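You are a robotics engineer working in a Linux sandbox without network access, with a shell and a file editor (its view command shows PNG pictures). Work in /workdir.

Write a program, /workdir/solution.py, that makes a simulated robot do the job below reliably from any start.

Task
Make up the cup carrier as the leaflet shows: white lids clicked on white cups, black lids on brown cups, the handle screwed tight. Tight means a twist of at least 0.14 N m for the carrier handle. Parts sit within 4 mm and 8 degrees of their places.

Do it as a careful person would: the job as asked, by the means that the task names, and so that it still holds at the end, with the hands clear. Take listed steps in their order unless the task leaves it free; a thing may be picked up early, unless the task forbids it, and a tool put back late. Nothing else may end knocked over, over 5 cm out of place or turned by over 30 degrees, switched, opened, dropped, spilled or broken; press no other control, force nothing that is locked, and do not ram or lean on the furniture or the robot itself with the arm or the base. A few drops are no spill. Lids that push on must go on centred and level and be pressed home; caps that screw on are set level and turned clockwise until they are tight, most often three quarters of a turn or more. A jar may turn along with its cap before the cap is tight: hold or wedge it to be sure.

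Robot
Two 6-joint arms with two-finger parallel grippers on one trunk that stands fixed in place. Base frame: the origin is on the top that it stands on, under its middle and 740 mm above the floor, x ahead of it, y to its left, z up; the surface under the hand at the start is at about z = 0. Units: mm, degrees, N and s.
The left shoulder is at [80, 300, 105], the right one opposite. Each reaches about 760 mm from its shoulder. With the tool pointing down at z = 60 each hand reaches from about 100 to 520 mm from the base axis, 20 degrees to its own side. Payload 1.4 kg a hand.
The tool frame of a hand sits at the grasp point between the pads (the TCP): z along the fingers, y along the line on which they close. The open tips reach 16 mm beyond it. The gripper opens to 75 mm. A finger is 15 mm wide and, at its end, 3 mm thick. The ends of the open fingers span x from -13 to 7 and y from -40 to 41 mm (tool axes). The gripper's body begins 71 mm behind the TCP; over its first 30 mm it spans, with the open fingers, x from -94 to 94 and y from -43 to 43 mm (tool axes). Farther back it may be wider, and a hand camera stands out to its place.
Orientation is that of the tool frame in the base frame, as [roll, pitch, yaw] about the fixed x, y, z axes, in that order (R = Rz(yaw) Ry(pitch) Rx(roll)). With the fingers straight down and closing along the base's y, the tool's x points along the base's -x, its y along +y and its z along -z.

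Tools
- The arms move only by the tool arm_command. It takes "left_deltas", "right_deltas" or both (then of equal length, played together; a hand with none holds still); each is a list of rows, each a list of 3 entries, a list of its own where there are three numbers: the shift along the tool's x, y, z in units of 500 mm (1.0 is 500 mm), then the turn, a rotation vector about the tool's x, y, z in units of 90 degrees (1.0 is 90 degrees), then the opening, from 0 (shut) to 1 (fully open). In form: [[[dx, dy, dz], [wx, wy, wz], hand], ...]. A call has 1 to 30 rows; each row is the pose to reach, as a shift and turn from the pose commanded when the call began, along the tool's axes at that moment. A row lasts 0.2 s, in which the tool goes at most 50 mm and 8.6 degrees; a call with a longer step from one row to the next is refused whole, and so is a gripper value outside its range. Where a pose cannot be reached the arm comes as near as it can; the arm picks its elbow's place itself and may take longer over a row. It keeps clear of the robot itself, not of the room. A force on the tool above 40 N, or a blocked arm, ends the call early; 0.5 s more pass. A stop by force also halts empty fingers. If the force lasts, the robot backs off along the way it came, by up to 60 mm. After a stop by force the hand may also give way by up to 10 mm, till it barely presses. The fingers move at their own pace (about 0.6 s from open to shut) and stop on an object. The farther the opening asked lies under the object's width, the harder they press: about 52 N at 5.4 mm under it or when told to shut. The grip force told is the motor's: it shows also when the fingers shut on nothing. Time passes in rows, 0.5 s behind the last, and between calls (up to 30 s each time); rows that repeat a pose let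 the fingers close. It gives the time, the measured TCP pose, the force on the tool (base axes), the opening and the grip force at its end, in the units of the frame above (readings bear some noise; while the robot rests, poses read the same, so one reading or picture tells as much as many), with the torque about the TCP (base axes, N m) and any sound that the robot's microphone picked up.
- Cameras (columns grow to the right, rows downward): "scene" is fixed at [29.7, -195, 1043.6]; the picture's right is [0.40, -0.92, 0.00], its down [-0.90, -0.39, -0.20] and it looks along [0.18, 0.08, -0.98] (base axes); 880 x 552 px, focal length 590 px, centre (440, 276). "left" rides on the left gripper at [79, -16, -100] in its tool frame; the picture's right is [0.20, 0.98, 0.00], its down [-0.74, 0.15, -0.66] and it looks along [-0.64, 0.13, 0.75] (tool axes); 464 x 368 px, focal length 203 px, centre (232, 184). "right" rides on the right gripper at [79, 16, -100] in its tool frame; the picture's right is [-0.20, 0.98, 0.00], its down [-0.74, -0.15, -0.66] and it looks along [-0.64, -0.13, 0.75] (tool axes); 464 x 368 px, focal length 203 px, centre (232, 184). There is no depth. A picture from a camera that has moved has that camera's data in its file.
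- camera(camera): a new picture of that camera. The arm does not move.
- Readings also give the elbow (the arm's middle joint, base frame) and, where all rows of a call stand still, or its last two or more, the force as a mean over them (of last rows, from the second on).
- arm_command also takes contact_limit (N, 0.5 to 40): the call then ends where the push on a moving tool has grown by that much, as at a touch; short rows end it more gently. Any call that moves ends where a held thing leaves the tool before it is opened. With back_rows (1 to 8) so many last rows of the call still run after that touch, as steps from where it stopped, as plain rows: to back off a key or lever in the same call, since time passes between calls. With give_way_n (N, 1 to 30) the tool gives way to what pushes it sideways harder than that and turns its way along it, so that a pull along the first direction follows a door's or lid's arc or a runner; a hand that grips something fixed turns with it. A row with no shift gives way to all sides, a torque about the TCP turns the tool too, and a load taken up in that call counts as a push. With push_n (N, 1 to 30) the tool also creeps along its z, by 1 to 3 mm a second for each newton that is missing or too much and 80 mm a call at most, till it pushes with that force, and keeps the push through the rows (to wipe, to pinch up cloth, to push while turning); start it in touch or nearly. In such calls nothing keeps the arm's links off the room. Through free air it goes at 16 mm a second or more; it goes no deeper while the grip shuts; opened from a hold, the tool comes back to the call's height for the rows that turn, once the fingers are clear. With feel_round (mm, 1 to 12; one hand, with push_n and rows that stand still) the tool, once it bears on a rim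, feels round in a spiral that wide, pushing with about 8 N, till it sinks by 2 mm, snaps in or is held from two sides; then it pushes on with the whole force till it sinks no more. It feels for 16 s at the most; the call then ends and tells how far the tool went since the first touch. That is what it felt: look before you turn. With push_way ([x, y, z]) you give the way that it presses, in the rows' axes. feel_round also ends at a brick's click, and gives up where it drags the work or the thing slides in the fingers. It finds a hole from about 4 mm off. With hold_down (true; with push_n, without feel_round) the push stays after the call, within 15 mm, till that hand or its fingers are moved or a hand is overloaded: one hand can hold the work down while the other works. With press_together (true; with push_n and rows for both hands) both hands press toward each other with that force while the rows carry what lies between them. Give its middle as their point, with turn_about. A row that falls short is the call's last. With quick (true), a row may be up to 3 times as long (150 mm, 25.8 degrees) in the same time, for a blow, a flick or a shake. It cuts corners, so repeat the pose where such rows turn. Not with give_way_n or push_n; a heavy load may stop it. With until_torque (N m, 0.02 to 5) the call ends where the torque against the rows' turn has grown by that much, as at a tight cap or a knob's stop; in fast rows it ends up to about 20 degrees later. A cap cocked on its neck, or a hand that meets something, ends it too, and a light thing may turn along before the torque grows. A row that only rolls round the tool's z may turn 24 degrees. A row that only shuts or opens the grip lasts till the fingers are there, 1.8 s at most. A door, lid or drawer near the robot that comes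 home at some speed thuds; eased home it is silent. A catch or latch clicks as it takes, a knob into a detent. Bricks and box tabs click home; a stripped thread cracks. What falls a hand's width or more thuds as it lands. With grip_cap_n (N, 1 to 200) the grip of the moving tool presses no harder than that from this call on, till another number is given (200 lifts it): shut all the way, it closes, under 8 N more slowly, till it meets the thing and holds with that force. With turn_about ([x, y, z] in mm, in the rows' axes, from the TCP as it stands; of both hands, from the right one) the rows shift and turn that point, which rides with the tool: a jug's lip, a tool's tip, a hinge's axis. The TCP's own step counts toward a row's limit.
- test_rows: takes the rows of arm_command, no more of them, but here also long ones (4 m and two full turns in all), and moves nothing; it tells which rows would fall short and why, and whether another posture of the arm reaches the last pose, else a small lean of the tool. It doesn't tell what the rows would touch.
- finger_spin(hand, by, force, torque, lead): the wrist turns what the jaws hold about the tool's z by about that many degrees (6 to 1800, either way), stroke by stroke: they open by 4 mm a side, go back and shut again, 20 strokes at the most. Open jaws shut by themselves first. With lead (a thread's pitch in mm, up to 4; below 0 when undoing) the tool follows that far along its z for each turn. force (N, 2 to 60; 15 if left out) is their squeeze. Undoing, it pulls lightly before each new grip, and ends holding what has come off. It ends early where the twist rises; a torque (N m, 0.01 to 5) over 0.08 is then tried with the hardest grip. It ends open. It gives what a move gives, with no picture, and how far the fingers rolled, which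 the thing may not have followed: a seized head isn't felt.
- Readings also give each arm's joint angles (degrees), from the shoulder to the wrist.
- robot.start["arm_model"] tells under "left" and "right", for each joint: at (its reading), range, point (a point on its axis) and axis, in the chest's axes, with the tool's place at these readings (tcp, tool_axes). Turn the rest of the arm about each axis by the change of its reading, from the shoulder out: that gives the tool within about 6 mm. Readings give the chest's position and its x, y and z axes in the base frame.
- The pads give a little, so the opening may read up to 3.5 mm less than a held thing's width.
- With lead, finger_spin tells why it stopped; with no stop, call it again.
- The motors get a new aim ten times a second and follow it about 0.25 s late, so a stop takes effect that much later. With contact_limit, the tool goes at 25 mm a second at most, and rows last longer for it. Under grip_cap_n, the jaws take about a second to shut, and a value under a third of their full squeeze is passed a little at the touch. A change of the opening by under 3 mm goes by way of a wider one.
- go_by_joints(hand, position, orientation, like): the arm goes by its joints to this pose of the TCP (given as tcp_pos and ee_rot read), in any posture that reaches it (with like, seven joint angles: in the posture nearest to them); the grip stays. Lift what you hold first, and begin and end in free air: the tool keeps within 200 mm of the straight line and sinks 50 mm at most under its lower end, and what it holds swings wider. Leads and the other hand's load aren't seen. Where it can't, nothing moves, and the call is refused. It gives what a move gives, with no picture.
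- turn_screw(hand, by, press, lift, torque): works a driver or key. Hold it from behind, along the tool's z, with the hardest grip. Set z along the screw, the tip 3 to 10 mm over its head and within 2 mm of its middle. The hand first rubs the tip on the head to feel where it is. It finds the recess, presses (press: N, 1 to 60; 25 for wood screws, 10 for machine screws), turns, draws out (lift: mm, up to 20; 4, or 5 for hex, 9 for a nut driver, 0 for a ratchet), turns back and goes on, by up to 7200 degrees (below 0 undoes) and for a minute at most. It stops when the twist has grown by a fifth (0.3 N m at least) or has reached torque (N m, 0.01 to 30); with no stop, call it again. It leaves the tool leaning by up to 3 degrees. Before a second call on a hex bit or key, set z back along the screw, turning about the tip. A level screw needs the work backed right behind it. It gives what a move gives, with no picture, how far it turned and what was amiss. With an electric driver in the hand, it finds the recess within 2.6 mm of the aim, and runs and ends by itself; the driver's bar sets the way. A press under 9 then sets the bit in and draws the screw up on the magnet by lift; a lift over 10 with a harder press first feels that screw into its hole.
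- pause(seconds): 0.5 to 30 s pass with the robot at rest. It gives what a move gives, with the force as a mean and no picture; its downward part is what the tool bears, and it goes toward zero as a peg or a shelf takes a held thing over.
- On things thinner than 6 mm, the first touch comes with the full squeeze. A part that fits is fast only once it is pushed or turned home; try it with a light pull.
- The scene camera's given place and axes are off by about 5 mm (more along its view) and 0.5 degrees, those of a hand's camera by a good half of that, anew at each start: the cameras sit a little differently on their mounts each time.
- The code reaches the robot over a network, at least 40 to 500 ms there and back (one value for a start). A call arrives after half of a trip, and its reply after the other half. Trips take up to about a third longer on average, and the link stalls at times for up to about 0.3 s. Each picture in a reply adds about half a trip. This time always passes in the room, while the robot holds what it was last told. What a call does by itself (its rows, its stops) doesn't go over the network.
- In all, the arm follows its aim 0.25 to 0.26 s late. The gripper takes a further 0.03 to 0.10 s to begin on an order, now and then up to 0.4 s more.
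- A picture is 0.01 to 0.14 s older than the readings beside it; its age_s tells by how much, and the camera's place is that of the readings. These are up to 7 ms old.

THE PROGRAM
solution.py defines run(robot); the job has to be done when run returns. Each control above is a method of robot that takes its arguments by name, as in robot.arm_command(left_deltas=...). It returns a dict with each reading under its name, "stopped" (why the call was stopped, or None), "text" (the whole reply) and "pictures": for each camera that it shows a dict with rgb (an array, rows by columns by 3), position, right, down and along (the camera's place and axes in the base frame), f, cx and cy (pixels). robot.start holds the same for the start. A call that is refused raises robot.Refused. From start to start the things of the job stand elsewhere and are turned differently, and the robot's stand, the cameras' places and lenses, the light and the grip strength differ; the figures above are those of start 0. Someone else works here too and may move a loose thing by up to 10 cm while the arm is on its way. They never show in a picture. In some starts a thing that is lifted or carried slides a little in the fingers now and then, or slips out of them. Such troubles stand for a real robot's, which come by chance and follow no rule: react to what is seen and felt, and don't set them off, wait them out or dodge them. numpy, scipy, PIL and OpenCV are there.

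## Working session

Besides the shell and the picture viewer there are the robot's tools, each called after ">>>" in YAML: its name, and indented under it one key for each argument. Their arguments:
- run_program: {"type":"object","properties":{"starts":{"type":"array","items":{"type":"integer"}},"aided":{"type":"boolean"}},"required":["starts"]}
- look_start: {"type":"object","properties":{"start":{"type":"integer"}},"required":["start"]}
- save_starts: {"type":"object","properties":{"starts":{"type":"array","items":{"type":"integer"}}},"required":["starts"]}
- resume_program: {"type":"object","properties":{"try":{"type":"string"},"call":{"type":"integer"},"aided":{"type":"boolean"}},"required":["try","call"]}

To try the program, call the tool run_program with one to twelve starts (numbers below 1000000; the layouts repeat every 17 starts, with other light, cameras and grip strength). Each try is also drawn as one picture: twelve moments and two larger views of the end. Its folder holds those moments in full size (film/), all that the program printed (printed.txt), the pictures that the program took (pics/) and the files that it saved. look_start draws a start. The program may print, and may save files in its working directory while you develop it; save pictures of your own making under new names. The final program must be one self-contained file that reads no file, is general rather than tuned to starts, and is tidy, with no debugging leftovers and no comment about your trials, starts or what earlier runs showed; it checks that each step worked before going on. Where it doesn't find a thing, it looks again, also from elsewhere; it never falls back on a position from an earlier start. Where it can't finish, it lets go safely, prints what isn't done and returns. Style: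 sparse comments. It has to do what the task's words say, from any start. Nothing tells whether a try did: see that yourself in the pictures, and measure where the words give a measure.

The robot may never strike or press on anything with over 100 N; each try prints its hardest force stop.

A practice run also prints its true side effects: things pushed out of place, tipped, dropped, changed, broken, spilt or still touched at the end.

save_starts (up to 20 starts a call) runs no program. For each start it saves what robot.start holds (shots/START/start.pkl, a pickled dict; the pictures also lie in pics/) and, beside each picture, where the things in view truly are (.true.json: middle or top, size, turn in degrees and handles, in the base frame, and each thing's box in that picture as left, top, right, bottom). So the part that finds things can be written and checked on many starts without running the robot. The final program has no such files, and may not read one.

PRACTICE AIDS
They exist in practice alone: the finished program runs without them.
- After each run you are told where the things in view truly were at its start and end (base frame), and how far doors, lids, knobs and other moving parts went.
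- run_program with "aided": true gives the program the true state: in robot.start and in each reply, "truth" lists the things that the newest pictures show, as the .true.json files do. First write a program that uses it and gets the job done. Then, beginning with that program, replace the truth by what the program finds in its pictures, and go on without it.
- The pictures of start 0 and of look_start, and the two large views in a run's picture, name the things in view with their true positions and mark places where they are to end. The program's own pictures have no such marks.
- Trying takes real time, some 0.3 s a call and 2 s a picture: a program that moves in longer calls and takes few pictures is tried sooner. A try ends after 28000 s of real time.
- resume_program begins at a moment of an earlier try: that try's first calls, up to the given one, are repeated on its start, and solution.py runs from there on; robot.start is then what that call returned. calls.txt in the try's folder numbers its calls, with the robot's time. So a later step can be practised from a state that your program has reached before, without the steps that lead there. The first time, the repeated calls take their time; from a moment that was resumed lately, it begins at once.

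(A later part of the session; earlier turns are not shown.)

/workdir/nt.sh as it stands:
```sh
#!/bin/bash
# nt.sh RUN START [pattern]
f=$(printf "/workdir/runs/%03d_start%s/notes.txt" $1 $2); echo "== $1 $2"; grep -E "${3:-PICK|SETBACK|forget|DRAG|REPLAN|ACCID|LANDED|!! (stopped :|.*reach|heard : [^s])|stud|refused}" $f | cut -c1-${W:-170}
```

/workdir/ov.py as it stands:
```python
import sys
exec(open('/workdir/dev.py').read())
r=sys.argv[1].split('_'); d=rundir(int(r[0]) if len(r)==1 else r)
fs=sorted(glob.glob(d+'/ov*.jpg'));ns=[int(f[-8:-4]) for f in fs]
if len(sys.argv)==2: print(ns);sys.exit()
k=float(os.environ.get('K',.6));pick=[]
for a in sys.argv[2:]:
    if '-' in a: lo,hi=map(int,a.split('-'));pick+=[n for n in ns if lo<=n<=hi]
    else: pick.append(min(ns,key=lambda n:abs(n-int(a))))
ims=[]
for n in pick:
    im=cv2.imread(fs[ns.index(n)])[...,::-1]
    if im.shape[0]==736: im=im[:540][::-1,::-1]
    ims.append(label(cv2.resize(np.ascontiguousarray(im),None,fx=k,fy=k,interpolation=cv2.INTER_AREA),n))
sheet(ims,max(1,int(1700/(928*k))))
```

>>> run_program:
  starts: [0,5,9,16]
  aided: true

```text
start 0: the program ran to its end; ended at 882 s after 356 calls; force stops 0; side effects: none; picture: runs/029_start0/film.png
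truly, at the start (base frame, mm): cup carrier middle [268.0, -162.0, 24.0], turned 64.0 degrees; tasting cup middle [112.0, -67.0, 29.0], turned -27.0 degrees; tasting cup middle [50.0, 89.0, 29.0], turned 94.0 degrees; tasting cup middle [428.0, -91.0, 29.0], turned 165.0 degrees; tasting cup middle [348.0, -16.0, 29.0], turned -47.0 degrees; sip lid middle [484.0, -459.0, 9.0], turned 70.0 degrees; sip lid middle [428.0, -264.0, 9.0], turned -9.0 degrees; sip lid middle [292.0, -407.0, 9.0], turned -21.0 degrees; sip lid middle [602.0, -269.0, 9.0], turned 57.0 degrees; carrier handle middle [497.0, -168.0, 55.0], turned 6.0 degrees; peg block middle [583.0, -392.0, 13.0], turned -45.0 degrees; leaflet middle [522.0, 77.0, 133.0], turned -47.0 degrees
truly, at the end (base frame, mm): cup carrier middle [268.0, -162.0, 24.0], turned 64.0 degrees; tasting cup middle [285.0, -217.0, 35.0], turned -9.0 degrees; tasting cup middle [213.0, -181.0, 35.0], turned 25.0 degrees; tasting cup middle [248.0, -108.0, 35.0], turned 175.0 degrees; tasting cup middle [321.0, -143.0, 35.0], turned -79.0 degrees; sip lid middle [484.0, -459.0, 9.0], turned 70.0 degrees; sip lid middle [428.0, -264.0, 9.0], turned -9.0 degrees; sip lid middle [292.0, -407.0, 9.0], turned -21.0 degrees; sip lid middle [602.0, -269.0, 9.0], turned 57.0 degrees; carrier handle middle [497.0, -168.0, 55.0], turned 6.0 degrees; leaflet middle [522.0, 77.0, 133.0], turned -47.0 degrees; peg block middle [583.0, -392.0, 13.0], turned -45.0 degrees
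Looking again: test drop
Looking again: test drop
Looking again: test drop
Looking again: test drop
Looking again: test drop
Looking again: test drop
The carrier is made up.
cpu 134

start 5: the program ran to its end; ended at 1115 s after 482 calls; force stops 0; side effects: none; picture: runs/029_start5/film.png
truly, at the start (base frame, mm): cup carrier middle [299.0, -285.0, 24.0], turned 55.0 degrees; tasting cup middle [313.0, -71.0, 29.0], turned 162.0 degrees; tasting cup middle [305.0, 171.0, 29.0], turned -104.0 degrees; tasting cup middle [456.0, -182.0, 29.0], turned -97.0 degrees; tasting cup middle [225.0, -123.0, 29.0], turned 24.0 degrees; sip lid middle [603.0, -264.0, 9.0], turned -73.0 degrees; sip lid middle [421.0, -421.0, 9.0], turned -158.0 degrees; sip lid middle [528.0, -368.0, 9.0], turned -43.0 degrees; sip lid middle [638.0, -534.0, 9.0], turned -18.0 degrees; carrier handle middle [603.0, -328.0, 55.0], turned -32.0 degrees; peg block middle [619.0, -428.0, 13.0], turned -45.0 degrees; leaflet middle [599.0, 9.0, 133.0], turned -38.0 degrees
truly, at the end (base frame, mm): cup carrier middle [303.0, -284.0, 24.0], turned 55.0 degrees; tasting cup middle [291.0, -227.0, 35.0], turned 142.0 degrees; tasting cup middle [360.0, -274.0, 35.0], turned -116.0 degrees; tasting cup middle [313.0, -340.0, 35.0], turned -147.0 degrees; tasting cup middle [247.0, -293.0, 35.0], turned -131.0 degrees; sip lid middle [603.0, -264.0, 9.0], turned -73.0 degrees; sip lid middle [421.0, -421.0, 9.0], turned -158.0 degrees; sip lid middle [528.0, -368.0, 9.0], turned -43.0 degrees; sip lid middle [638.0, -534.0, 9.0], turned -18.0 degrees; carrier handle middle [603.0, -328.0, 55.0], turned -32.0 degrees; peg block middle [619.0, -428.0, 13.0],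 turned -45.0 degrees
Looking again: test drop
Looking again: test drop
Looking again: test drop
Looking again: test drop
Looking again: test drop
Looking again: the right arm stopped: stopped in row 25 (right hand): the held thing left the tool; the commanded pose is now the measured one
Looking again: test drop
Looking again: test drop
The carrier is made up.
cpu 156

start 9: the program ran to its end; ended at 1148 s after 480 calls; force stops 0; side effects: none; picture: runs/029_start9/film.png
truly, at the start (base frame, mm): cup carrier middle [299.0, -174.0, 24.0], turned -152.0 degrees; tasting cup middle [158.0, -93.0, 29.0], turned 104.0 degrees; tasting cup middle [306.0, 36.0, 29.0], turned 19.0 degrees; tasting cup middle [203.0, 131.0, 29.0], turned -80.0 degrees; tasting cup middle [148.0, 23.0, 29.0], turned 115.0 degrees; sip lid middle [481.0, -131.0, 9.0], turned -28.0 degrees; sip lid middle [558.0, -223.0, 9.0], turned 128.0 degrees; sip lid middle [396.0, -9.0, 9.0], turned -122.0 degrees; sip lid middle [413.0, -482.0, 9.0], turned -28.0 degrees; carrier handle middle [487.0, -274.0, 55.0], turned -54.0 degrees; peg block middle [548.0, -357.0, 13.0], turned -45.0 degrees; leaflet middle [527.0, 72.0, 133.0], turned -45.0 degrees
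truly, at the end (base frame, mm): cup carrier middle [306.0, -179.0, 24.0], turned -152.0 degrees; tasting cup middle [288.0, -234.0, 35.0], turned -96.0 degrees; tasting cup middle [286.0, -182.0, 66.0], turned -123.0 degrees; tasting cup middle [322.0, -123.0, 35.0], turned -112.0 degrees; tasting cup middle [354.0, -187.0, 55.0], turned 35.0 degrees; sip lid middle [481.0, -131.0, 9.0], turned -28.0 degrees; sip lid middle [558.0, -223.0, 9.0], turned 128.0 degrees; sip lid middle [396.0, -9.0, 9.0], turned -122.0 degrees; sip lid middle [413.0, -482.0, 9.0], turned -28.0 degrees; carrier handle middle [487.0, -274.0, 55.0], turned -54.0 degrees; peg block middle [548.0, -357.0, 13.0], turned -45.0 degrees; leaflet middle [527.0, 72.0, 133.0], turned -45.0 degrees
Looking again: test drop
Looking again: the right arm stopped: stopped in row 14 (right hand): the held thing left the tool; the commanded pose is now the measured one
Looking again: test drop
Looking again: test drop
Looking again: test drop
Looking again: test drop
Looking again: test drop
Looking again: there is no way to take the cup
Looking again: there is no way to take the cup
Looking again: there is no way to take the cup
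Not done: tan cup, tan cup
cpu 233

start 16: the program ran to its end; ended at 1012 s after 502 calls; force stops 0; side effects: none; picture: runs/029_start16/film.png
truly, at the start (base frame, mm): cup carrier middle [361.0, -179.0, 24.0], turned 134.0 degrees; tasting cup middle [282.0, -321.0, 29.0], turned -30.0 degrees; tasting cup middle [124.0, -60.0, 29.0], turned 153.0 degrees; tasting cup middle [279.0, 32.0, 29.0], turned -131.0 degrees; tasting cup middle [167.0, -225.0, 29.0], turned -38.0 degrees; sip lid middle [493.0, -115.0, 9.0], turned 131.0 degrees; sip lid middle [347.0, -374.0, 9.0], turned 125.0 degrees; sip lid middle [438.0, -445.0, 9.0], turned -111.0 degrees; sip lid middle [570.0, -248.0, 9.0], turned 0.0 degrees; carrier handle middle [665.0, -491.0, 55.0], turned -87.0 degrees; peg block middle [619.0, -428.0, 13.0], turned -45.0 degrees; leaflet middle [533.0, 85.0, 133.0], turned -50.0 degrees
truly, at the end (base frame, mm): cup carrier middle [361.0, -179.0, 24.0], turned 134.0 degrees; tasting cup middle [419.0, -179.0, 35.0], turned 15.0 degrees; tasting cup middle [362.0, -122.0, 35.0], turned 73.0 degrees; tasting cup middle [304.0, -177.0, 35.0], turned -149.0 degrees; tasting cup middle [361.0, -237.0, 35.0], turned -167.0 degrees; sip lid middle [493.0, -115.0, 9.0], turned 131.0 degrees; sip lid middle [347.0, -374.0, 9.0], turned 125.0 degrees; sip lid middle [438.0, -445.0, 9.0], turned -111.0 degrees; sip lid middle [570.0, -248.0, 9.0], turned 0.0 degrees; carrier handle middle [665.0, -491.0, 55.0], turned -87.0 degrees; leaflet middle [533.0, 85.0, 133.0], turned -50.0 degrees; peg block middle [619.0, -428.0, 13.0], turned -45.0 degrees
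Looking again: test drop
Looking again: test drop
Looking again: test drop
Looking again: test drop
Looking again: test drop
Looking again: the right arm stopped: stopped in row 6 (right hand): the held thing left the tool; the commanded pose is now the measured one
Looking again: test drop
Looking again: test drop
The carrier is made up.
cpu 157
```

```bash
cd /workdir; for s in 0 5 16; do W=100 ./nt.sh 29 $s "SETBACK [^t]|SETBACK the |LANDED|DRAG|REPLAN" | uniq | head -48; done; W=110 ./nt.sh 29 9 | tail -32;  K=.45 python3 ov.py 29_9 $(./nt.sh 29 9 "LANDED|PICK" | tail -8 | sed 's/\[\([0-9]*\)\].*/\1/')
```

```text
== 29 0
[81] LANDED cup [37.9 38.3 34.7] 0 mine [-1.8  2.6 -0.3] 0
[138] LANDED cup [-38.8 -49.2  49.4] 41 mine [-0.4  3.1 -0.7] 39
[182] LANDED cup [-44.5 -41.9  34.4] 0 mine [0.2 2.8 0.2] 0
[235] LANDED cup [ 37.8 -42.2  34.5] 0 mine [-0.7  2.9 -0.2] 0
[294] LANDED cup [-12.3  26.5  63.4] 0 mine [-0.7  2.8 -0.1] 0
[343] LANDED cup [-44.3  39.3  34.4] 0 mine [0.9 3.  0.1] 1
== 29 5
[94] LANDED cup [37.1 30.9 34.6] 0 mine [-8.4  8.9  0.5] 2
[151] LANDED cup [-10.8 -63.8  63.5] 0 mine [-6.5 10.1 -0.4] 0
[190] LANDED cup [-43.6 -51.2  34.5] 0 mine [-6.8 10.1  0. ] 0
[242] LANDED cup [ 62.5 -48.6  57.6] 83 mine [-5.4  9.5 -0.5] 79
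[313] SETBACK the right arm stopped: stopped in row 25 (right hand): the held thing left the tool; t
[343] LANDED cup [ 37.2 -57.8  48.6] 34 mine [-5.2 10.2 -1.2] 33
[414] LANDED cup [-21.5 110.5  22.5] 83 mine [-5.1  9.6 -0.5] 82
[469] LANDED cup [-44.3  31.3  34.5] 0 mine [-5.7  9.2 -0. ] 0
== 29 16
[109] LANDED cup [78.1 43.4 63.8] 0 mine [ 1.5  0.6 -0.3] 0
[181] LANDED cup [-69.  114.9  22.7] 83 mine [ 0.3 -0.  -1. ] 81
[263] LANDED cup [-39.2 -41.4  34.6] 0 mine [ 1.  -0.4 -0.1] 0
[314] LANDED cup [ 41.2 -39.1  34.6] 0 mine [ 1.4 -0.3 -0.2] 0
[333] SETBACK the right arm stopped: stopped in row 6 (right hand): the held thing left the tool; th
[355] LANDED cup [108.6 160.1  28.7] 0 mine [ 0.1  0.3 -0.5] 0
[389] LANDED cup [ 26.  125.2  22.5] 83 mine [-0.7  0.8  0.9] 82
[490] LANDED cup [-41.5  40.5  34.5] 0 mine [ 0.2 -0.2 -0.1] 0
== 29 9
[28] PICK right cup white [157.  -89.3   0. ] 0.08 w 54.0 lean 10.06 -5.95
[56] ACCIDENT cup [41.4 41.3 22.4] 0.15
[57] SETBACK test drop []
[62]   !! stopped : stopped in row 14 (right hand): the held thing left the tool; the commanded pose is now th
[62]   !! heard : thud
[62] SETBACK the right arm stopped: stopped in row 14 (right hand): the held thing left the tool; the commande
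[83] LANDED cup [ -77.8 -139.5   22.7] 83 mine [-1.8  2.7  0.8] 81
[91] PICK right cup white [203.1 135.3  -0. ] 0.07 w 54.0 lean 25.06 -6.13
[110] ACCIDENT cup [41.3 40.9 48.8] 0.25
[111] SETBACK test drop []
[132] LANDED cup [41.8 37.  34.6] 0 mine [-1.5  3.1 -0.1] 0
[143] PICK right cup white [ 296.  -356.5   19.3] 81.89 w 54.0 lean 16.89 -27.42
[157] ACCIDENT cup [-57.  -42.1 105.7] 14.82
[158] SETBACK test drop []
[187] LANDED cup [-34.6 -43.8  49.6] 43 mine [ 0.1  3.2 -1.2] 42
[190] PICK right cup white [ 276.2 -231.    27.8] 42.42 w 54.0 lean 2.42 -14.68
[206] ACCIDENT cup [-55.9 -41.6  72.6] 37.31
[207] SETBACK test drop []
[237] LANDED cup [-34.8 -43.7  49.5] 44 mine [ 0.3  3.4 -1.2] 42
[239] PICK right cup white [ 276.6 -231.4   27.9] 42.87 w 54.0 lean 2.87 -14.58
[265] PICK right cup tan [147.7  26.1  -0.2] 0.18 w 54.0 lean 10.18 -7.21
[280] ACCIDENT cup [ 33.5   4.8 118.5] 8.79
[281] SETBACK test drop []
[344] PICK right cup tan [305.1  38.7  -0. ] 0.24 w 54.0 lean 15.23 -7.55
[361] ACCIDENT cup [ 40.8 -40.5  38.6] 0.15
[362] SETBACK test drop []
[442] LANDED cup [-19.7   4.2  65.5] 100 mine [-0.   1.8  0. ] 99
[442] LANDED cup [ 37.8 -32.3  54.5] 97 mine [ 0.7  2.2 -0.6] 96
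[445] SETBACK there is no way to take the cup []
[462] SETBACK there is no way to take the cup []
[479] SETBACK there is no way to take the cup []
```

View /workdir/tmp/a.png

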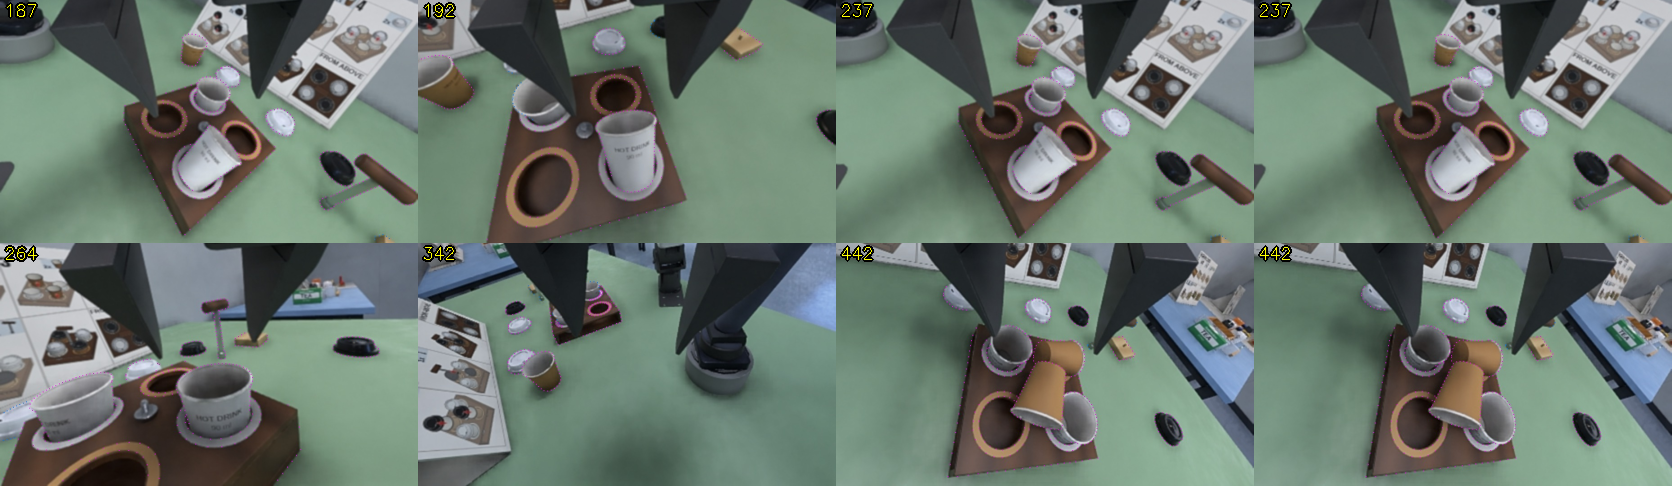

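```bash
cd /workdir; ls; wc -l src/*.py; cat mk.sh fin.sh
```

```text
__pycache__
cl.py
dev.py
ed.py
fin.sh
mk.sh
nt.sh
old
ov.py
pics
rp.py
runs
shots
solution.py
src
start0
tmp
tr.py
   197 src/a_geom.py
   107 src/b_body.py
   154 src/c_view.py
   187 src/d_world.py
   454 src/e_scene.py
   313 src/f_arm.py
   119 src/g_plan.py
   606 src/h_job.py
    36 src/y_dev.py
    34 src/z_dev.py
  2207 total
#!/bin/bash
cd /workdir; cat src/[a-x]_*.py $1 src/y_dev.py src/z_dev.py > solution.py; python3 -m py_compile solution.py
#!/bin/bash
cd /workdir; cat src/[a-x]_*.py | grep -v '# dev$' > solution.py; python3 -m py_compile solution.py
python3 -m pyflakes solution.py 2>&1 | head -20
awk 'length > 120 {print FILENAME": "FNR": "length}' solution.py
```

```bash
cd /workdir; cat src/h_job.py
```

```text
# ---------------------------------------------------------------- looking about and handling

REST = np.array([0.0, -15, 97, 86, 0, 0])


class Worker:
    def __init__(self, robot):
        self.world = World(robot)
        self.main, self.helper = self.world.arms["right"], self.world.arms["left"]
        self.ready = False
        self.alarms = []

    @property
    def carrier(self):
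        return self.world.all(CARRIER)[0]

    def get_clear(self, arm):
        """Draws the hand back from the leaflet if it is beside it, then up."""
        hand = np.vstack(arm.balls(arm.q, arm.gap)[:2])[:, :3]
        if any(t.distance(hand).min() < 90 for t in self.world.fixed if t.shape is LEAFLET):
            out = (arm.pose[:3, 3] - arm.chain.foot) * [1, 1, 0]
            path = arm.straight(shifted(arm.pose, -unit(out) * np.clip(norm(out) - 180, 0, 110)))
            arm.follow(np.clip(path, arm.chain.low + 1, arm.chain.high - 1))
        if arm.pose[2, 3] < 160:
            arm.follow([arm.q - [0, 8, 0, 0, 0, 0]], 12)

    def get_ready(self):
        """Finds the table and the leaflet, parks the arms, and picks the one nearer to the carrier for the work."""
        world = self.world
        found = world.find_room(world.picture("scene"))
        for arm in world.arms.values():
            self.get_clear(arm)
            self.rest(arm)
        if not found:
            for arm in world.arms.values():
                self.rest(arm, 75)
            world.find_room(world.picture("scene"))
        if world.find_carrier(world.picture("scene")):
            self.main, self.helper = sorted(world.arms.values(), key=lambda a: norm(a.chain.foot - self.carrier.at))
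        self.ready = True

    def rest(self, arm, outward=0):
        for yaw in (outward, outward / 2, 0, -12, -24, -36):
            q = (REST - [yaw, 0, 0, 0, 0, 0]) * arm.chain.signs
            if arm.clearance(q)[0] > 25:
                if np.abs(q - arm.q).max() > 3:
                    arm.travel(q)
                return

    def make_room_for(self, arm):
        self.rest(*((self.helper, 0) if arm is self.main else (self.main, 75)))

    def sweep(self, arm, lean=0):
        """Pictures from the hand as it swings over the table."""
        views = []
        for k, yaw in enumerate(range(-85, 112, 28)):
            q = (REST + [yaw, 0, 0, -lean, 8 * (-1) ** k, 15 * (-1) ** (k // 2)]) * arm.chain.signs
            if arm.clearance(q)[0] > 25 and arm.route(q):
                arm.travel(q)
                views.append(self.world.look(arm.side))
        return views

    def take_stock(self):
        """Looks the whole table over, from more and more places, until every part is found."""
        world = self.world
        for thing in world.things:
            thing.credit = min(thing.credit, 0)
        views, world.searching = [], True
        for arm, lean in ((self.main, 0), (self.main, 18), (self.helper, 0)):
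            self.make_room_for(arm)
            self.rest(arm, 75 * (arm is self.main))
            views.append(world.look("scene"))
            if not world.all(CARRIER) or self.carrier.verdict != "seen":
                world.find_carrier(views[-1])
            views += self.sweep(arm, lean)
            if not world.all(CARRIER) or self.carrier.credit < 0:
                any(world.find_carrier(view) for view in views[::-1])
            for thing in [t for t in world.things if t.shape is not CARRIER and t.freedom is not HELD]:
                if thing.credit < (thing.parent is None and thing.shape is not BLOCK):
                    world.lose(thing)
            if world.all(CARRIER):
                self.find_parts(arm, views, lean > 0)
            if world.complete():
                break
        world.searching = False
        if not world.all(CARRIER):
            raise Stuck("the carrier is not to be seen")

    def find_parts(self, arm, views, insist):
        """Finds the lacking parts in these pictures, with a closer look from several sides where there is doubt."""
        world = self.world
        if not world.lacking():
            return
        finder = Finder(world, views)
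        doubtful = finder.discover()
        points = [t.middle for t in doubtful]
        for shape in set(world.lacking()) - {BLOCK} if insist else ():
            points += itertools.islice(finder.peaks(shape), 1)
        for point in points:
            views += self.circle_round(arm, point)
        for thing in doubtful:
            world.forget(thing)
        if points:
            Finder(world, views, doubtful).discover()

    def circle_round(self, arm, point):
        return [self.inspect(arm, point, turn, 10, max(90, 175 - point[2])) for turn in (-80, 0, 80)]

    def inspect(self, arm, point, turn=0.0, lean=10, distance=90):
        """Looks at a point from near by, turned by about so much from the arm's own direction."""
        turns, leans, back, rolled = np.array(list(
            itertools.product(range(-120, 121, 15), range(-10, 51, 10), (0, 25, 60), (0, 1)))).T
        R = rot("z", heading(point - arm.chain.foot) + turns * (1 - rolled)) @ rot("y", 180 - leans) \
            @ rot("z", -turns * rolled)
        tools = pose(R, point - R @ (10, 0, distance) - back[:, None] * R[:, :, 2])
        score = arm.rate(tools, arm.gap, lift=-18) - 0.1 * (abs(turns - turn) + abs(leans - lean)) - 0.04 * back - rolled
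        best = arm.choose(tools, score)
        if np.isfinite(score[best]):
            arm.travel(arm.chain.solve(tools[best]))
        return self.world.look(arm.side)

    def calibrate(self, arm):
        if not arm.calibrated:
            for turn, lean, distance in ((90, 10, 120), (45, 30, 70), (0, 0, 80), (-45, 30, 110), (-90, 10, 80)):
                self.inspect(arm, self.carrier.middle, turn * arm.chain.signs[0], lean, distance)
            arm.calibrated = True

    def sight(self, arm, thing=None):
        """Looks from the hand; what it holds and what it makes for must be as expected."""
        checked = [t for t in (arm.held, thing) if t]
        self.world.look(arm.side, checked)
        for t in self.world.things:
            doubted = t.credit < -1 or t.verdict == "gone" or (t in checked and t.verdict == "missed")
            if doubted and (self.alarms.count(t.shape) < 3 or (t.verdict == "gone" and t is not arm.held)):
                self.alarms.append(t.shape)
                if t.parent is None and t.shape is not CARRIER:
                    self.world.lose(t)
                raise Setback(f"a {t.shape.name} is not where it was")

    def pick(self, plan):
        if self.take_hold(plan):
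            plan.arm.glide(shifted(plan.arm.pose, HOVER * UP))
            self.sight(plan.arm)
            note("  in hand", (plan.thing.state @ plan.hold)[:3, 3], turn_of(plan.thing.state @ plan.hold), plan.arm.gap)  # dev

    def take_hold(self, plan):
        """Grasps a thing, unless a closer look shows that the plan doesn't suit."""
        arm, thing, grip = plan.arm, plan.thing, plan.grip
        note("PICK", arm.side, thing.shape.name, self.world.colour(thing), thing.at, thing.lean, "w", grip.width, "lean", angle_between((thing.pose @ plan.hold)[:3, 2], -UP), plan.score)  # dev
        colour, planned = self.world.colour(thing), plan.grasp(0)
        self.calibrate(arm)
        arm.opening = grip.opening
        arm.travel(arm.chain.solve(plan.grasp(HOVER)))
        for height in (28, 6, 0):
            self.sight(arm, thing)
            room = arm.clearance(arm.chain.solve(plan.grasp(0)), grip.opening, (thing, TABLE))[0]
            if self.world.colour(thing) != colour or room < 0 or norm(turn_of(inv(planned) @ plan.grasp(0))) > 10:
                note("  REPLAN", room, turn_of(inv(planned) @ plan.grasp(0)))  # dev
                arm.glide(shifted(arm.pose, (28 - height) * UP))
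                return False
            if height:
                arm.glide(plan.grasp(height))
        arm.settle(plan.grasp(0))
        self.close_on(arm, thing, grip)
        return True

    def close_on(self, arm, thing, grip):
        arm.grip(0, grip.force)
        note("  closed", arm.gap, arm.reply[arm.side + "_grasp_force"])  # dev
        if not arm.feels(grip.width):
            arm.grip(OPEN)
            if thing.parent is None:
                self.world.lose(thing)
            raise Setback(f"the fingers missed the {thing.shape.name}")
        across = arm.pose[:3, 1]
        centred = shifted(thing.pose, across * (across @ (arm.pose[:3, 3] - thing.middle)))
        self.world.put(thing, centred, arm, (1, 0.5, 1, 1.5, 2, 1.5))
        arm.held, arm.hold = thing, grip

    def bring(self, plan, last):
        """Takes the held thing to just over its place, correcting by sight on the way down."""
        arm, place = plan.arm, plan.place
        arm.travel(arm.chain.solve(plan.tool(place.lift)))
        for height in (0.7 * place.lift, last + 4):
            self.sight(arm, place.base)
            arm.glide(plan.tool(height))
        self.sight(arm, place.base)
        arm.settle(plan.tool(last), plan.thing.state[:3, 3])

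    def release(self, arm, base):
        thing = arm.held
        arm.ease()
        arm.grip(arm.gap + 6, 5)
        arm.grip(arm.hold.width + 14)
        if base:
            self.world.put(thing, thing.pose, base, (1, 1, 1, 1.5, 1.5, 1.5))
        else:
            self.world.put(thing, settled(thing), None, (4, 4, 0.15, 0.15, 0.15, 5))
        arm.held = None
        arm.rise(35)
        self.sight(arm, thing)

    def set_down(self, plan):
        if not plan.arm.held:
            self.pick(plan)
        if plan.arm.held:
            self.bring(plan, 3)
            plan.arm.glide(plan.tool(-0.5), free=False)
            self.release(plan.arm, plan.place.base)

    def lower_by_feel(self, arm):
        """Lowers the held thing onto a clear spot until it touches, however it lies in the fingers."""
        spot = next(self.free_spots(arm, arm.held), arm.pose[:3, 3] * [1, 1, 0])
        tool = leaning(heading(spot - arm.chain.foot), 25, (0, 0, 20), spot)
        arm.travel(arm.chain.solve(shifted(tool, 130 * UP)))
        arm.glide(tool, 5, free=False, contact_limit=4)
        arm.grip(OPEN, 10)
        self.world.lose(arm.held)
        arm.held = None
        arm.rise(60)

    def free_spots(self, arm, thing):
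        """Clear spots on the table for a thing, well apart, those in easy reach first."""
        spots = np.c_[grid(20), np.full(len(grid(20)), 10)]
        with self.world.without(thing):
            room = np.minimum(self.world.room(spots), self.world.inside_table(spots[:, :2]) - 30)
        cost = 0.3 * norm(spots - thing.middle) - 3 * np.minimum(room, 110)
        cost += sum(np.abs(norm(spots - a.chain.foot) - 350) for a in (arm, self.main)) / 2
        cost[(room < 65) | (norm(spots - arm.chain.foot) > 520)] = np.inf
        while np.isfinite(cost.min()):
            yield spots[cost.argmin()] * [1, 1, 0]
            cost[norm(spots - spots[cost.argmin()]) < 70] = np.inf

    def ways_to_leave(self, thing, spot):
        """Ways to let a thing go at a spot, each with the pose in which it will then rest."""
        shape, out = thing.shape, heading(spot - self.main.chain.foot)
        if shape is not HANDLE or thing.lean < 45:
            yield Place(None, spot), pose(p=spot)
        if thing.lean < 45:
            return
        if shape.name == "lid":
            # The wrist can turn an upturned lid only part of the way over; it tips the rest as it is let go.
            for lean, side in itertools.product((56, 66), (1, -1)):
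                yield Place(None, spot + (146 - lean) * UP, 10, SPINS @ pose(rot("y", side * lean))), pose(p=spot)
            T = resting(shape, 180, 0)
            yield Place(None, spot + T[:3, 3], turns=SPINS @ pose(T[:3, :3])), shifted(T, spot)
            return
        for turn, side in itertools.product((90, -90, 60, -60, 120, -120, 180), (1,) if shape is HANDLE else (1, -1)):
            R = rot("z", out + turn + 90 - 90 * side) @ rot("y", side * 83)
            if shape is HANDLE:
                lying = resting(shape, 88, heading(thing.pose[:, 2]) + 90)[:3, 2]
                R = rot("z", out + turn - heading(lying)) @ aligning(thing.pose[:3, 2], lying) @ thing.pose[:3, :3]
            at = spot - R[:, 2] * [1, 1, 0] * shape.points[:, 2].max() / 2
            place = Place(None, at - (shape.points @ R[2]).min() * UP, turns=pose(R[None]))
            yield place, shifted(resting(shape, angle_between(R[:, 2], UP), out + turn + 90), at)

    def relay(self, arm, thing, goal=None):
        """Moves a thing to a clear spot from which the main arm can take it to its goal."""
        options = list(takes(arm, thing))
        for spot in itertools.islice(self.free_spots(arm, thing), 5 if options else 0):
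            found = []
            for place, rests in self.ways_to_leave(thing, spot):
                first = Plan(arm, thing, place, options=options)
                second = first and goal and Plan(self.main, thing, goal, rests)
                if first and (second or not goal):
                    first.score += second.score if goal else 0
                    found.append(first)
            if found:
                self.set_down(best_of(found))
                return True
        return False

    def ways_out(self, arm, thing):
        """Shifts over the table that leave a thing freer or in easier reach, the best first."""
        points = apply(thing.pose, thing.shape.body)
        ways = np.vstack([0 * UP] + [circle(length, n=24) for length in (40, 60, 80)])
        swept = points + (ways[:, None] * np.array([[0.25], [0.5], [0.75], [1.25], [1]]))[:, :, None]
        room = np.array([t.distance(swept).min(-1) for t in self.world.things + self.world.fixed if t is not thing]
                        + [self.world.inside_table(swept[..., :2]).min(-1)])
        free = (room.min(-1) >= np.minimum(room[:, :1, 0] - 0.5, 12)).all(0)
        worth = 0.3 * np.minimum(room[..., -1].min(0), 45) - 0.03 * norm(ways)
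        worth -= np.maximum(np.abs(norm(thing.middle + ways - arm.chain.foot) - 380) - 160, 0)
        return [ways[k] for k in np.argsort(-worth) if free[k] and worth[k] > worth[0]]

    def shove(self, arm, thing):
        """Pushes what can't be grasped where it lies with the shut fingertips; a far lid is hooked over its edge."""
        points = apply(thing.pose, thing.shape.body)
        out = thing.middle - arm.chain.foot
        far = thing.shape.name == "lid" and norm(out) > 560
        leans, rolls = np.array(list(itertools.product(range(40, 80, 3) if far else range(-20, 45, 8), range(-105, 106, 15)))).T
        R = rot("z", heading(out)) @ rot("y", 180 - leans) @ rot("z", rolls)
        tips = np.vstack(both_fingers(FINGER_TIP[:4], 0)) @ np.swapaxes(R, 1, 2)
        height = points[:, 2].max() if far else points[:, 2].min() + np.ptp(points[:, 2]) / 3 + 2
        central = pose(R, np.r_[thing.middle[:2], height] - tips[range(len(R)), tips[..., 2].argmin(1)])
        hooks = ((31, 26, 0) if thing.lean < 90 else [0]) if far else [None]
< truncated lines 298-302 >
... 3
            with self.world.without(thing):
                score += sum(arm.rate(shifted(tools, share * stroke), 0, lift=30) for share in (0.5, 1))
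            best = arm.choose(tools, score)
            if np.isfinite(score[best]):
                touch = shifted(tools[best], -thing.middle)
                note("DRAG", thing.shape.name, thing.at, way, hook, leans[best], rolls[best])  # dev
                self.calibrate(arm)
                arm.grip(0, 15)
                arm.travel(arm.chain.solve(shifted(touch, thing.middle + 30 * UP)))
                for above in (12, 4):
                    self.sight(arm, thing)
                    arm.settle(shifted(touch, thing.middle + above * UP), within=1.5)
                for share in (0, 1):
                    arm.glide(shifted(touch, thing.middle - 2 * UP + share * stroke), 5, free=False, push=1.5 * far)
                self.world.put(thing, shifted(settled(thing), way), None, (12, 12, 0.15, 0.15, 0.15, 15))
                arm.rise(40 if far else 70)
                arm.grip(OPEN)
                self.sight(arm, thing)
                note("  dragged to", thing.at)  # dev
                return True
        return False


# ---------------------------------------------------------------- the job

LID_SEAT = CUP_HEIGHT - 5
THREAD_START = STUD_TOP - 6
TIGHT = 0.22
MAX_STEPS = 150
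MAX_SETBACKS = 18


class Job(Worker):
    def __init__(self, robot):
        super().__init__(robot)
        self.cleared = []
        self.snug = False
        self.twists = []

    def places(self):
        """Each place to fill, in the leaflet's order, with the kind and colour of part that belongs there."""
        wells = [(Place(self.carrier, at + CARRIER_FLOOR * UP, 45), "cup", colour)
                 for at, colour in sorted(WELLS, key=lambda well: well[1] != "white")]
        rims = [(Place(self.occupant(place), LID_SEAT * UP, 40), "lid", "white" if colour == "white" else "black")
                for place, _, colour in wells]
        return wells + rims + [(Place(self.carrier, THREAD_START * UP, 36), "handle", "brown")]

    def occupant(self, place):
        return next((t for t in self.world.things if place.base and t.parent is place.base
                     and norm(t.state[:2, 3] - place.spot[:2]) < 15), None)

    def open_places(self):
        return [entry for entry in self.places() if not getattr(self.occupant(entry[0]), "fitted", False)]

    def stray(self):
        """The topmost loose thing that lies on the carrier."""
        return max((t for t in self.world.things if t.parent is None and t.shape not in (CARRIER, BLOCK)
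                    and self.carrier.distance(np.r_[t.middle[:2], 10]) < 0), key=lambda t: t.middle[2], default=None)

    def adopt(self):
        """Looks closely at loose parts that are found sitting in their places."""
        for k in range(len(self.places())):
            place, name, colour = self.places()[k]
            within = 4 if name == "lid" else 9
            for thing in self.parts(name, colour):
                if place.base and thing.parent is None and thing.lean < 10 and norm(thing.at - place.at) < within:
                    self.world.put(thing, thing.pose, place.base, (2, 2, 4, 2, 2, 2))
                    self.circle_round(self.main, thing.middle)
                    if name == "cup":
                        self.confirm(self.main, thing, place)

    def parts(self, name, colour):
        return [t for t in self.world.things if (t.shape.name, self.world.colour(t)) == (name, colour) and not t.fitted]

    def confirm(self, arm, thing, place):
        """Counts a part as fitted if it is seen level and in its place."""
        within = 3.3 if thing.shape is CUP else 1.2
        for turn in (None, 0, 50, -50):
            if turn is not None:
                self.inspect(arm, thing.middle, turn)
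            if thing.verdict == "seen" and thing.lean < 1.6 * within and norm(thing.at - place.at) < within:
                note("  fitted", thing.at - place.at, thing.lean); truth(self.world, thing)  # dev
                thing.fitted = True
                break
        return thing.fitted

    def step(self):
        """Picks up or fits the next part, or moves something so that it can be fitted."""
        place, name, colour = self.open_places()[0]
        there = self.occupant(place)
        if there and name == "handle":
            return self.tighten(self.main, there)
        there = self.stray() or there
        parts = [t for t in self.parts(name, colour) if there in (None, t)]
        if not parts and not there:
            raise Stuck(f"a {name} is missing")
        for arm in sorted((self.main, self.helper), key=lambda a: not a.held):
            self.make_room_for(arm)
            plan = best_of(Plan(arm, t, place) for t in parts if arm.held in (None, t) and not self.covering(t))
            if plan and arm.held:
                return {"cup": self.seat_cup, "lid": self.click_lid, "handle": self.set_handle}[name](plan)
            if plan and name == "lid" and plan.thing.parent is place.base:
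                return self.take_hold(plan) and self.press_home(plan)
            if plan:
                return self.pick(plan)
            if arm.held or there:
                if self.relay(arm, arm.held or there):
                    return None
            elif any(self.make_way(arm, t, place) for t in parts):
                return None
        raise Stuck(f"there is no way to take the {name}")

    def covering(self, thing):
        """What lies on a thing."""
        above = apply(thing.pose, thing.shape.points[::2]) + 5 * UP
        return [t for t in self.world.things if t is not thing and t.parent is None and thing.parent is None
                and t.lean > 10 and t.middle[2] > thing.middle[2] and t.distance(above).min() < 2]

    def make_way(self, arm, thing, place):
        """Brings a part within reach, or else clears away what is in the way."""
        if self.covering(thing):
            return any(self.clear_away(arm, t) for t in self.covering(thing))
        if self.relay(arm, thing, place):
            return True
        near = sorted((t for t in self.world.things if t is not thing and not t.fitted
                       and t.shape not in (CARRIER, BLOCK) and self.cleared.count(t) < 2
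                       and min(norm((t.middle - at)[:2]) for at in (thing.middle, place.at)) < 150),
                      key=lambda t: norm(t.at - thing.at) - 2 * t.middle[2])
        for other in near:
            with self.world.without(other):
                helps = Plan(arm, thing, place)
            if helps and self.clear_away(arm, other):
                return True
        if thing.lean > 10 and thing not in self.cleared and self.clear_away(arm, thing):
            return True
        return self.shove(arm, thing) or any(self.clear_away(arm, t) for t in near if t not in self.cleared)

    def clear_away(self, arm, thing):
        self.cleared.append(thing)
        goal = self.places()[-1][0] if thing.shape is HANDLE else Place(self.carrier, 90 * UP, 10)
        return self.relay(arm, thing, goal) or (thing.lean > 10 and self.relay(arm, thing))

    def seat_cup(self, plan):
        self.set_down(plan)
        self.check(plan)

    def click_lid(self, plan):
        self.bring(plan, 7)
        self.press_home(plan)

    def press_home(self, plan):
        arm, lid = plan.arm, plan.thing
        arm.heard = ""
        for push in (0, 4, 8, 13):
            if arm.glide(plan.tool(0), 4, free=False, push=push) or (push and arm.heard):
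                break
        lid.fitted = ("snap" in arm.heard or "click" in arm.heard) and norm(lid.at - plan.place.at) < 8
        note("  clicked", lid.fitted, lid.at - plan.place.at, push)  # dev
        self.release(arm, plan.place.base)
        self.check(plan)

    def check(self, plan):
        if not plan.thing.fitted and not self.confirm(plan.arm, plan.thing, plan.place):
            self.world.lose(plan.thing)
            raise Setback(f"the {plan.thing.shape.name} does not sit right")

    def set_handle(self, plan):
        arm, handle = plan.arm, plan.thing
        self.bring(plan, 8)
        for aside in [0 * UP, 0 * UP, *circle(1.8, n=6)]:
            arm.settle(shifted(plan.tool(8), aside), handle.state[:3, 3], 0.6)
            arm.glide(shifted(plan.tool(-1), aside), 4, free=False)
            self.sight(arm, self.carrier)
            note("  on stud", handle.at - plan.place.at, handle.lean, arm.force)  # dev
            if (handle.at - plan.place.at)[2] < 2.5 and norm((handle.at - plan.place.at)[:2]) < 3:
                self.twists = []
                return self.stroke(arm, handle, 4)
            arm.glide(plan.tool(11))
        raise Setback("the handle does not go onto its stud")

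    def stroke(self, arm, handle, push):
        """Turns the held handle clockwise as far as the wrist goes, pressing the carrier down to keep it in place."""
        start, axis = arm.pose, self.carrier.at
        angles = np.linspace(0, 180, 28)
        end = angles[arm.farthest(about(axis, rot("z", -angles)) @ start, (handle, self.carrier), 1.6 * push)]
        arm.follow([arm.q], free=False, push=push)
        angle = twist = 0
        while angle < end and twist < TIGHT:
            snug = twist > 0.06 or (self.snug and angle < 15)
            angle = min(end, angle + (3 if snug else 14))
            if arm.glide(about(axis, rot("z", -angle)) @ start, 20, free=False, push=1.6 * push if snug else push):
                break
            self.twists.append(arm.torque[2])
            idle = np.percentile(self.twists, 40) if len(self.twists) > 12 else 0.08
            twist = arm.twist(1 if arm.torque[2] - idle < 0.06 else 4) - idle
        self.snug = twist > 0.05
        note("  stroke", angle, twist, (np.array(self.twists[-8:]) * 1000).astype(int), arm.force, handle.at - self.carrier.at)  # dev
        arm.ease()
        arm.grip(OPEN)
        arm.held = None
        upright = pose(rot("z", heading(handle.pose[:, 0])), axis + (THREAD_START - 1.5) * UP)
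        self.world.put(handle, upright, self.carrier, (0.3, 0.3, 1.2, 0.5, 0.5, 6))
        self.world.belief.loosen(self.carrier, (1, 1, 0, 0, 0, 3))
        if twist >= TIGHT:
            handle.fitted = True
            arm.rise(30)
        self.sight(arm, handle)

    def tighten(self, arm, handle):
        """Takes a new grip on the handle, as far anticlockwise as the wrist goes, and turns it on."""
        self.make_room_for(arm)
        facing = heading(self.carrier.at - arm.chain.foot)
        first = facing + 135 - (facing + 135 - heading(handle.pose[:, 0])) % 90
        options = []
        for lean in range(0, 46, 5):
            score = arm.rate(leaning(first - np.arange(0, 300, 10), lean, BAR_PAD, handle.middle), OPEN, (handle,))
            for k in (0, 9):
                length = np.argmin(np.r_[np.isfinite(score[k:k + 19]), False])
                options.append((length - abs(lean - 10) / 10, first - 10 * k, lean))
        length, azimuth, lean = max(options)
        if length < 2:
            raise Setback("the handle cannot be turned from here")
        if norm(apply(arm.pose, BAR_PAD) - handle.middle) < 15:
            now = facing + wrap(heading(arm.pose[:, 1]) - 90 - facing), np.degrees(np.arcsin(-arm.pose[2, 0]))
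            path = arm.chain.solve(leaning(*np.linspace(now, (azimuth, lean), 30).T, BAR_PAD, handle.middle))
            if arm.chain.slack(path).min() < 0 or arm.clearance(path, OPEN, (handle,)).min() < 2:
                arm.rise(30)
                return self.rest(arm)
            arm.follow(path)
        else:
            arm.opening = OPEN
            arm.travel(arm.chain.solve(leaning(azimuth, lean, BAR_PAD, handle.middle)) - [0, 9, 0, 0, 0, 0])
            self.sight(arm, handle)
            arm.follow([arm.chain.solve(leaning(azimuth, lean, BAR_PAD, handle.middle))], 12)
        self.sight(arm, handle)
        azimuth += wrap(heading(handle.pose[:, 0]) - azimuth, 90)
        arm.settle(leaning(azimuth, lean, BAR_PAD, np.r_[self.carrier.at[:2], handle.middle[2]]))
        width = 20 if abs(wrap(heading(handle.pose[:, 0]) - azimuth, 180)) < 45 else 56
        self.close_on(arm, handle, Grip(inv(handle.pose) @ arm.pose, width, 200))
        return self.stroke(arm, handle, 10)

    def recover(self):
        """Frees the hands and finds out how things stand."""
        self.world.searching = True
        for arm in self.world.arms.values():
            if arm.held:
                arm.grip(0, arm.hold.force)
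                if not arm.feels(arm.hold.width):
                    self.world.lose(arm.held)
                    arm.held = None
                    arm.grip(OPEN, 10)
            with suppress(Setback):
                for _ in range(4):
                    if arm.clearance(arm.q)[0] < 20 and arm.pose[2, 3] < 190:
                        arm.rise(40)
        self.take_stock()
        self.adopt()

    def do(self):
        setbacks, troubled = 0, True
        for _ in range(MAX_STEPS):
            try:
                if not self.ready:
                    self.get_ready()
                if troubled:
                    self.recover()
                    troubled = False
                if not self.open_places():
                    self.rest(self.main, -heading(self.carrier.at - self.main.chain.foot) * self.main.chain.signs[0])
                    return self.sight(self.main, self.carrier)
                snap(self, 'step')  # dev
                self.step()
            except (Setback, self.world.robot.Refused) as setback:
                print("Looking again:", setback)
                note("SETBACK", setback, [(t.shape.name, t.verdict, t.credit) for t in self.world.things if t.verdict in ("gone", "missed")])  # dev
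                snap(self, 'back')  # dev
                setbacks, troubled = setbacks + (4 if isinstance(setback, Stuck) else 1), True
                if setbacks > MAX_SETBACKS:
                    break
        return None

    def withdraw(self):
        """Puts down what is still held and takes the hands clear."""
        for arm in (self.main, self.helper):
            with suppress(Setback, self.world.robot.Refused):
                if arm.held:
                    self.relay(arm, arm.held)
            with suppress(Setback, self.world.robot.Refused):
                if arm.held:
                    self.lower_by_feel(arm)
            with suppress(Setback, self.world.robot.Refused):
                self.rest(arm)

    def left_over(self):
        if not self.world.all(CARRIER):
            return ["everything, as the carrier was not found"]
        return [f"{colour} {name}" for _, name, colour in self.open_places()]


def run(robot):
    job = Job(robot)
    job.do()
    job.withdraw()
    print("Not done: " + ", ".join(job.left_over()) if job.left_over() else "The carrier is made up.")
```

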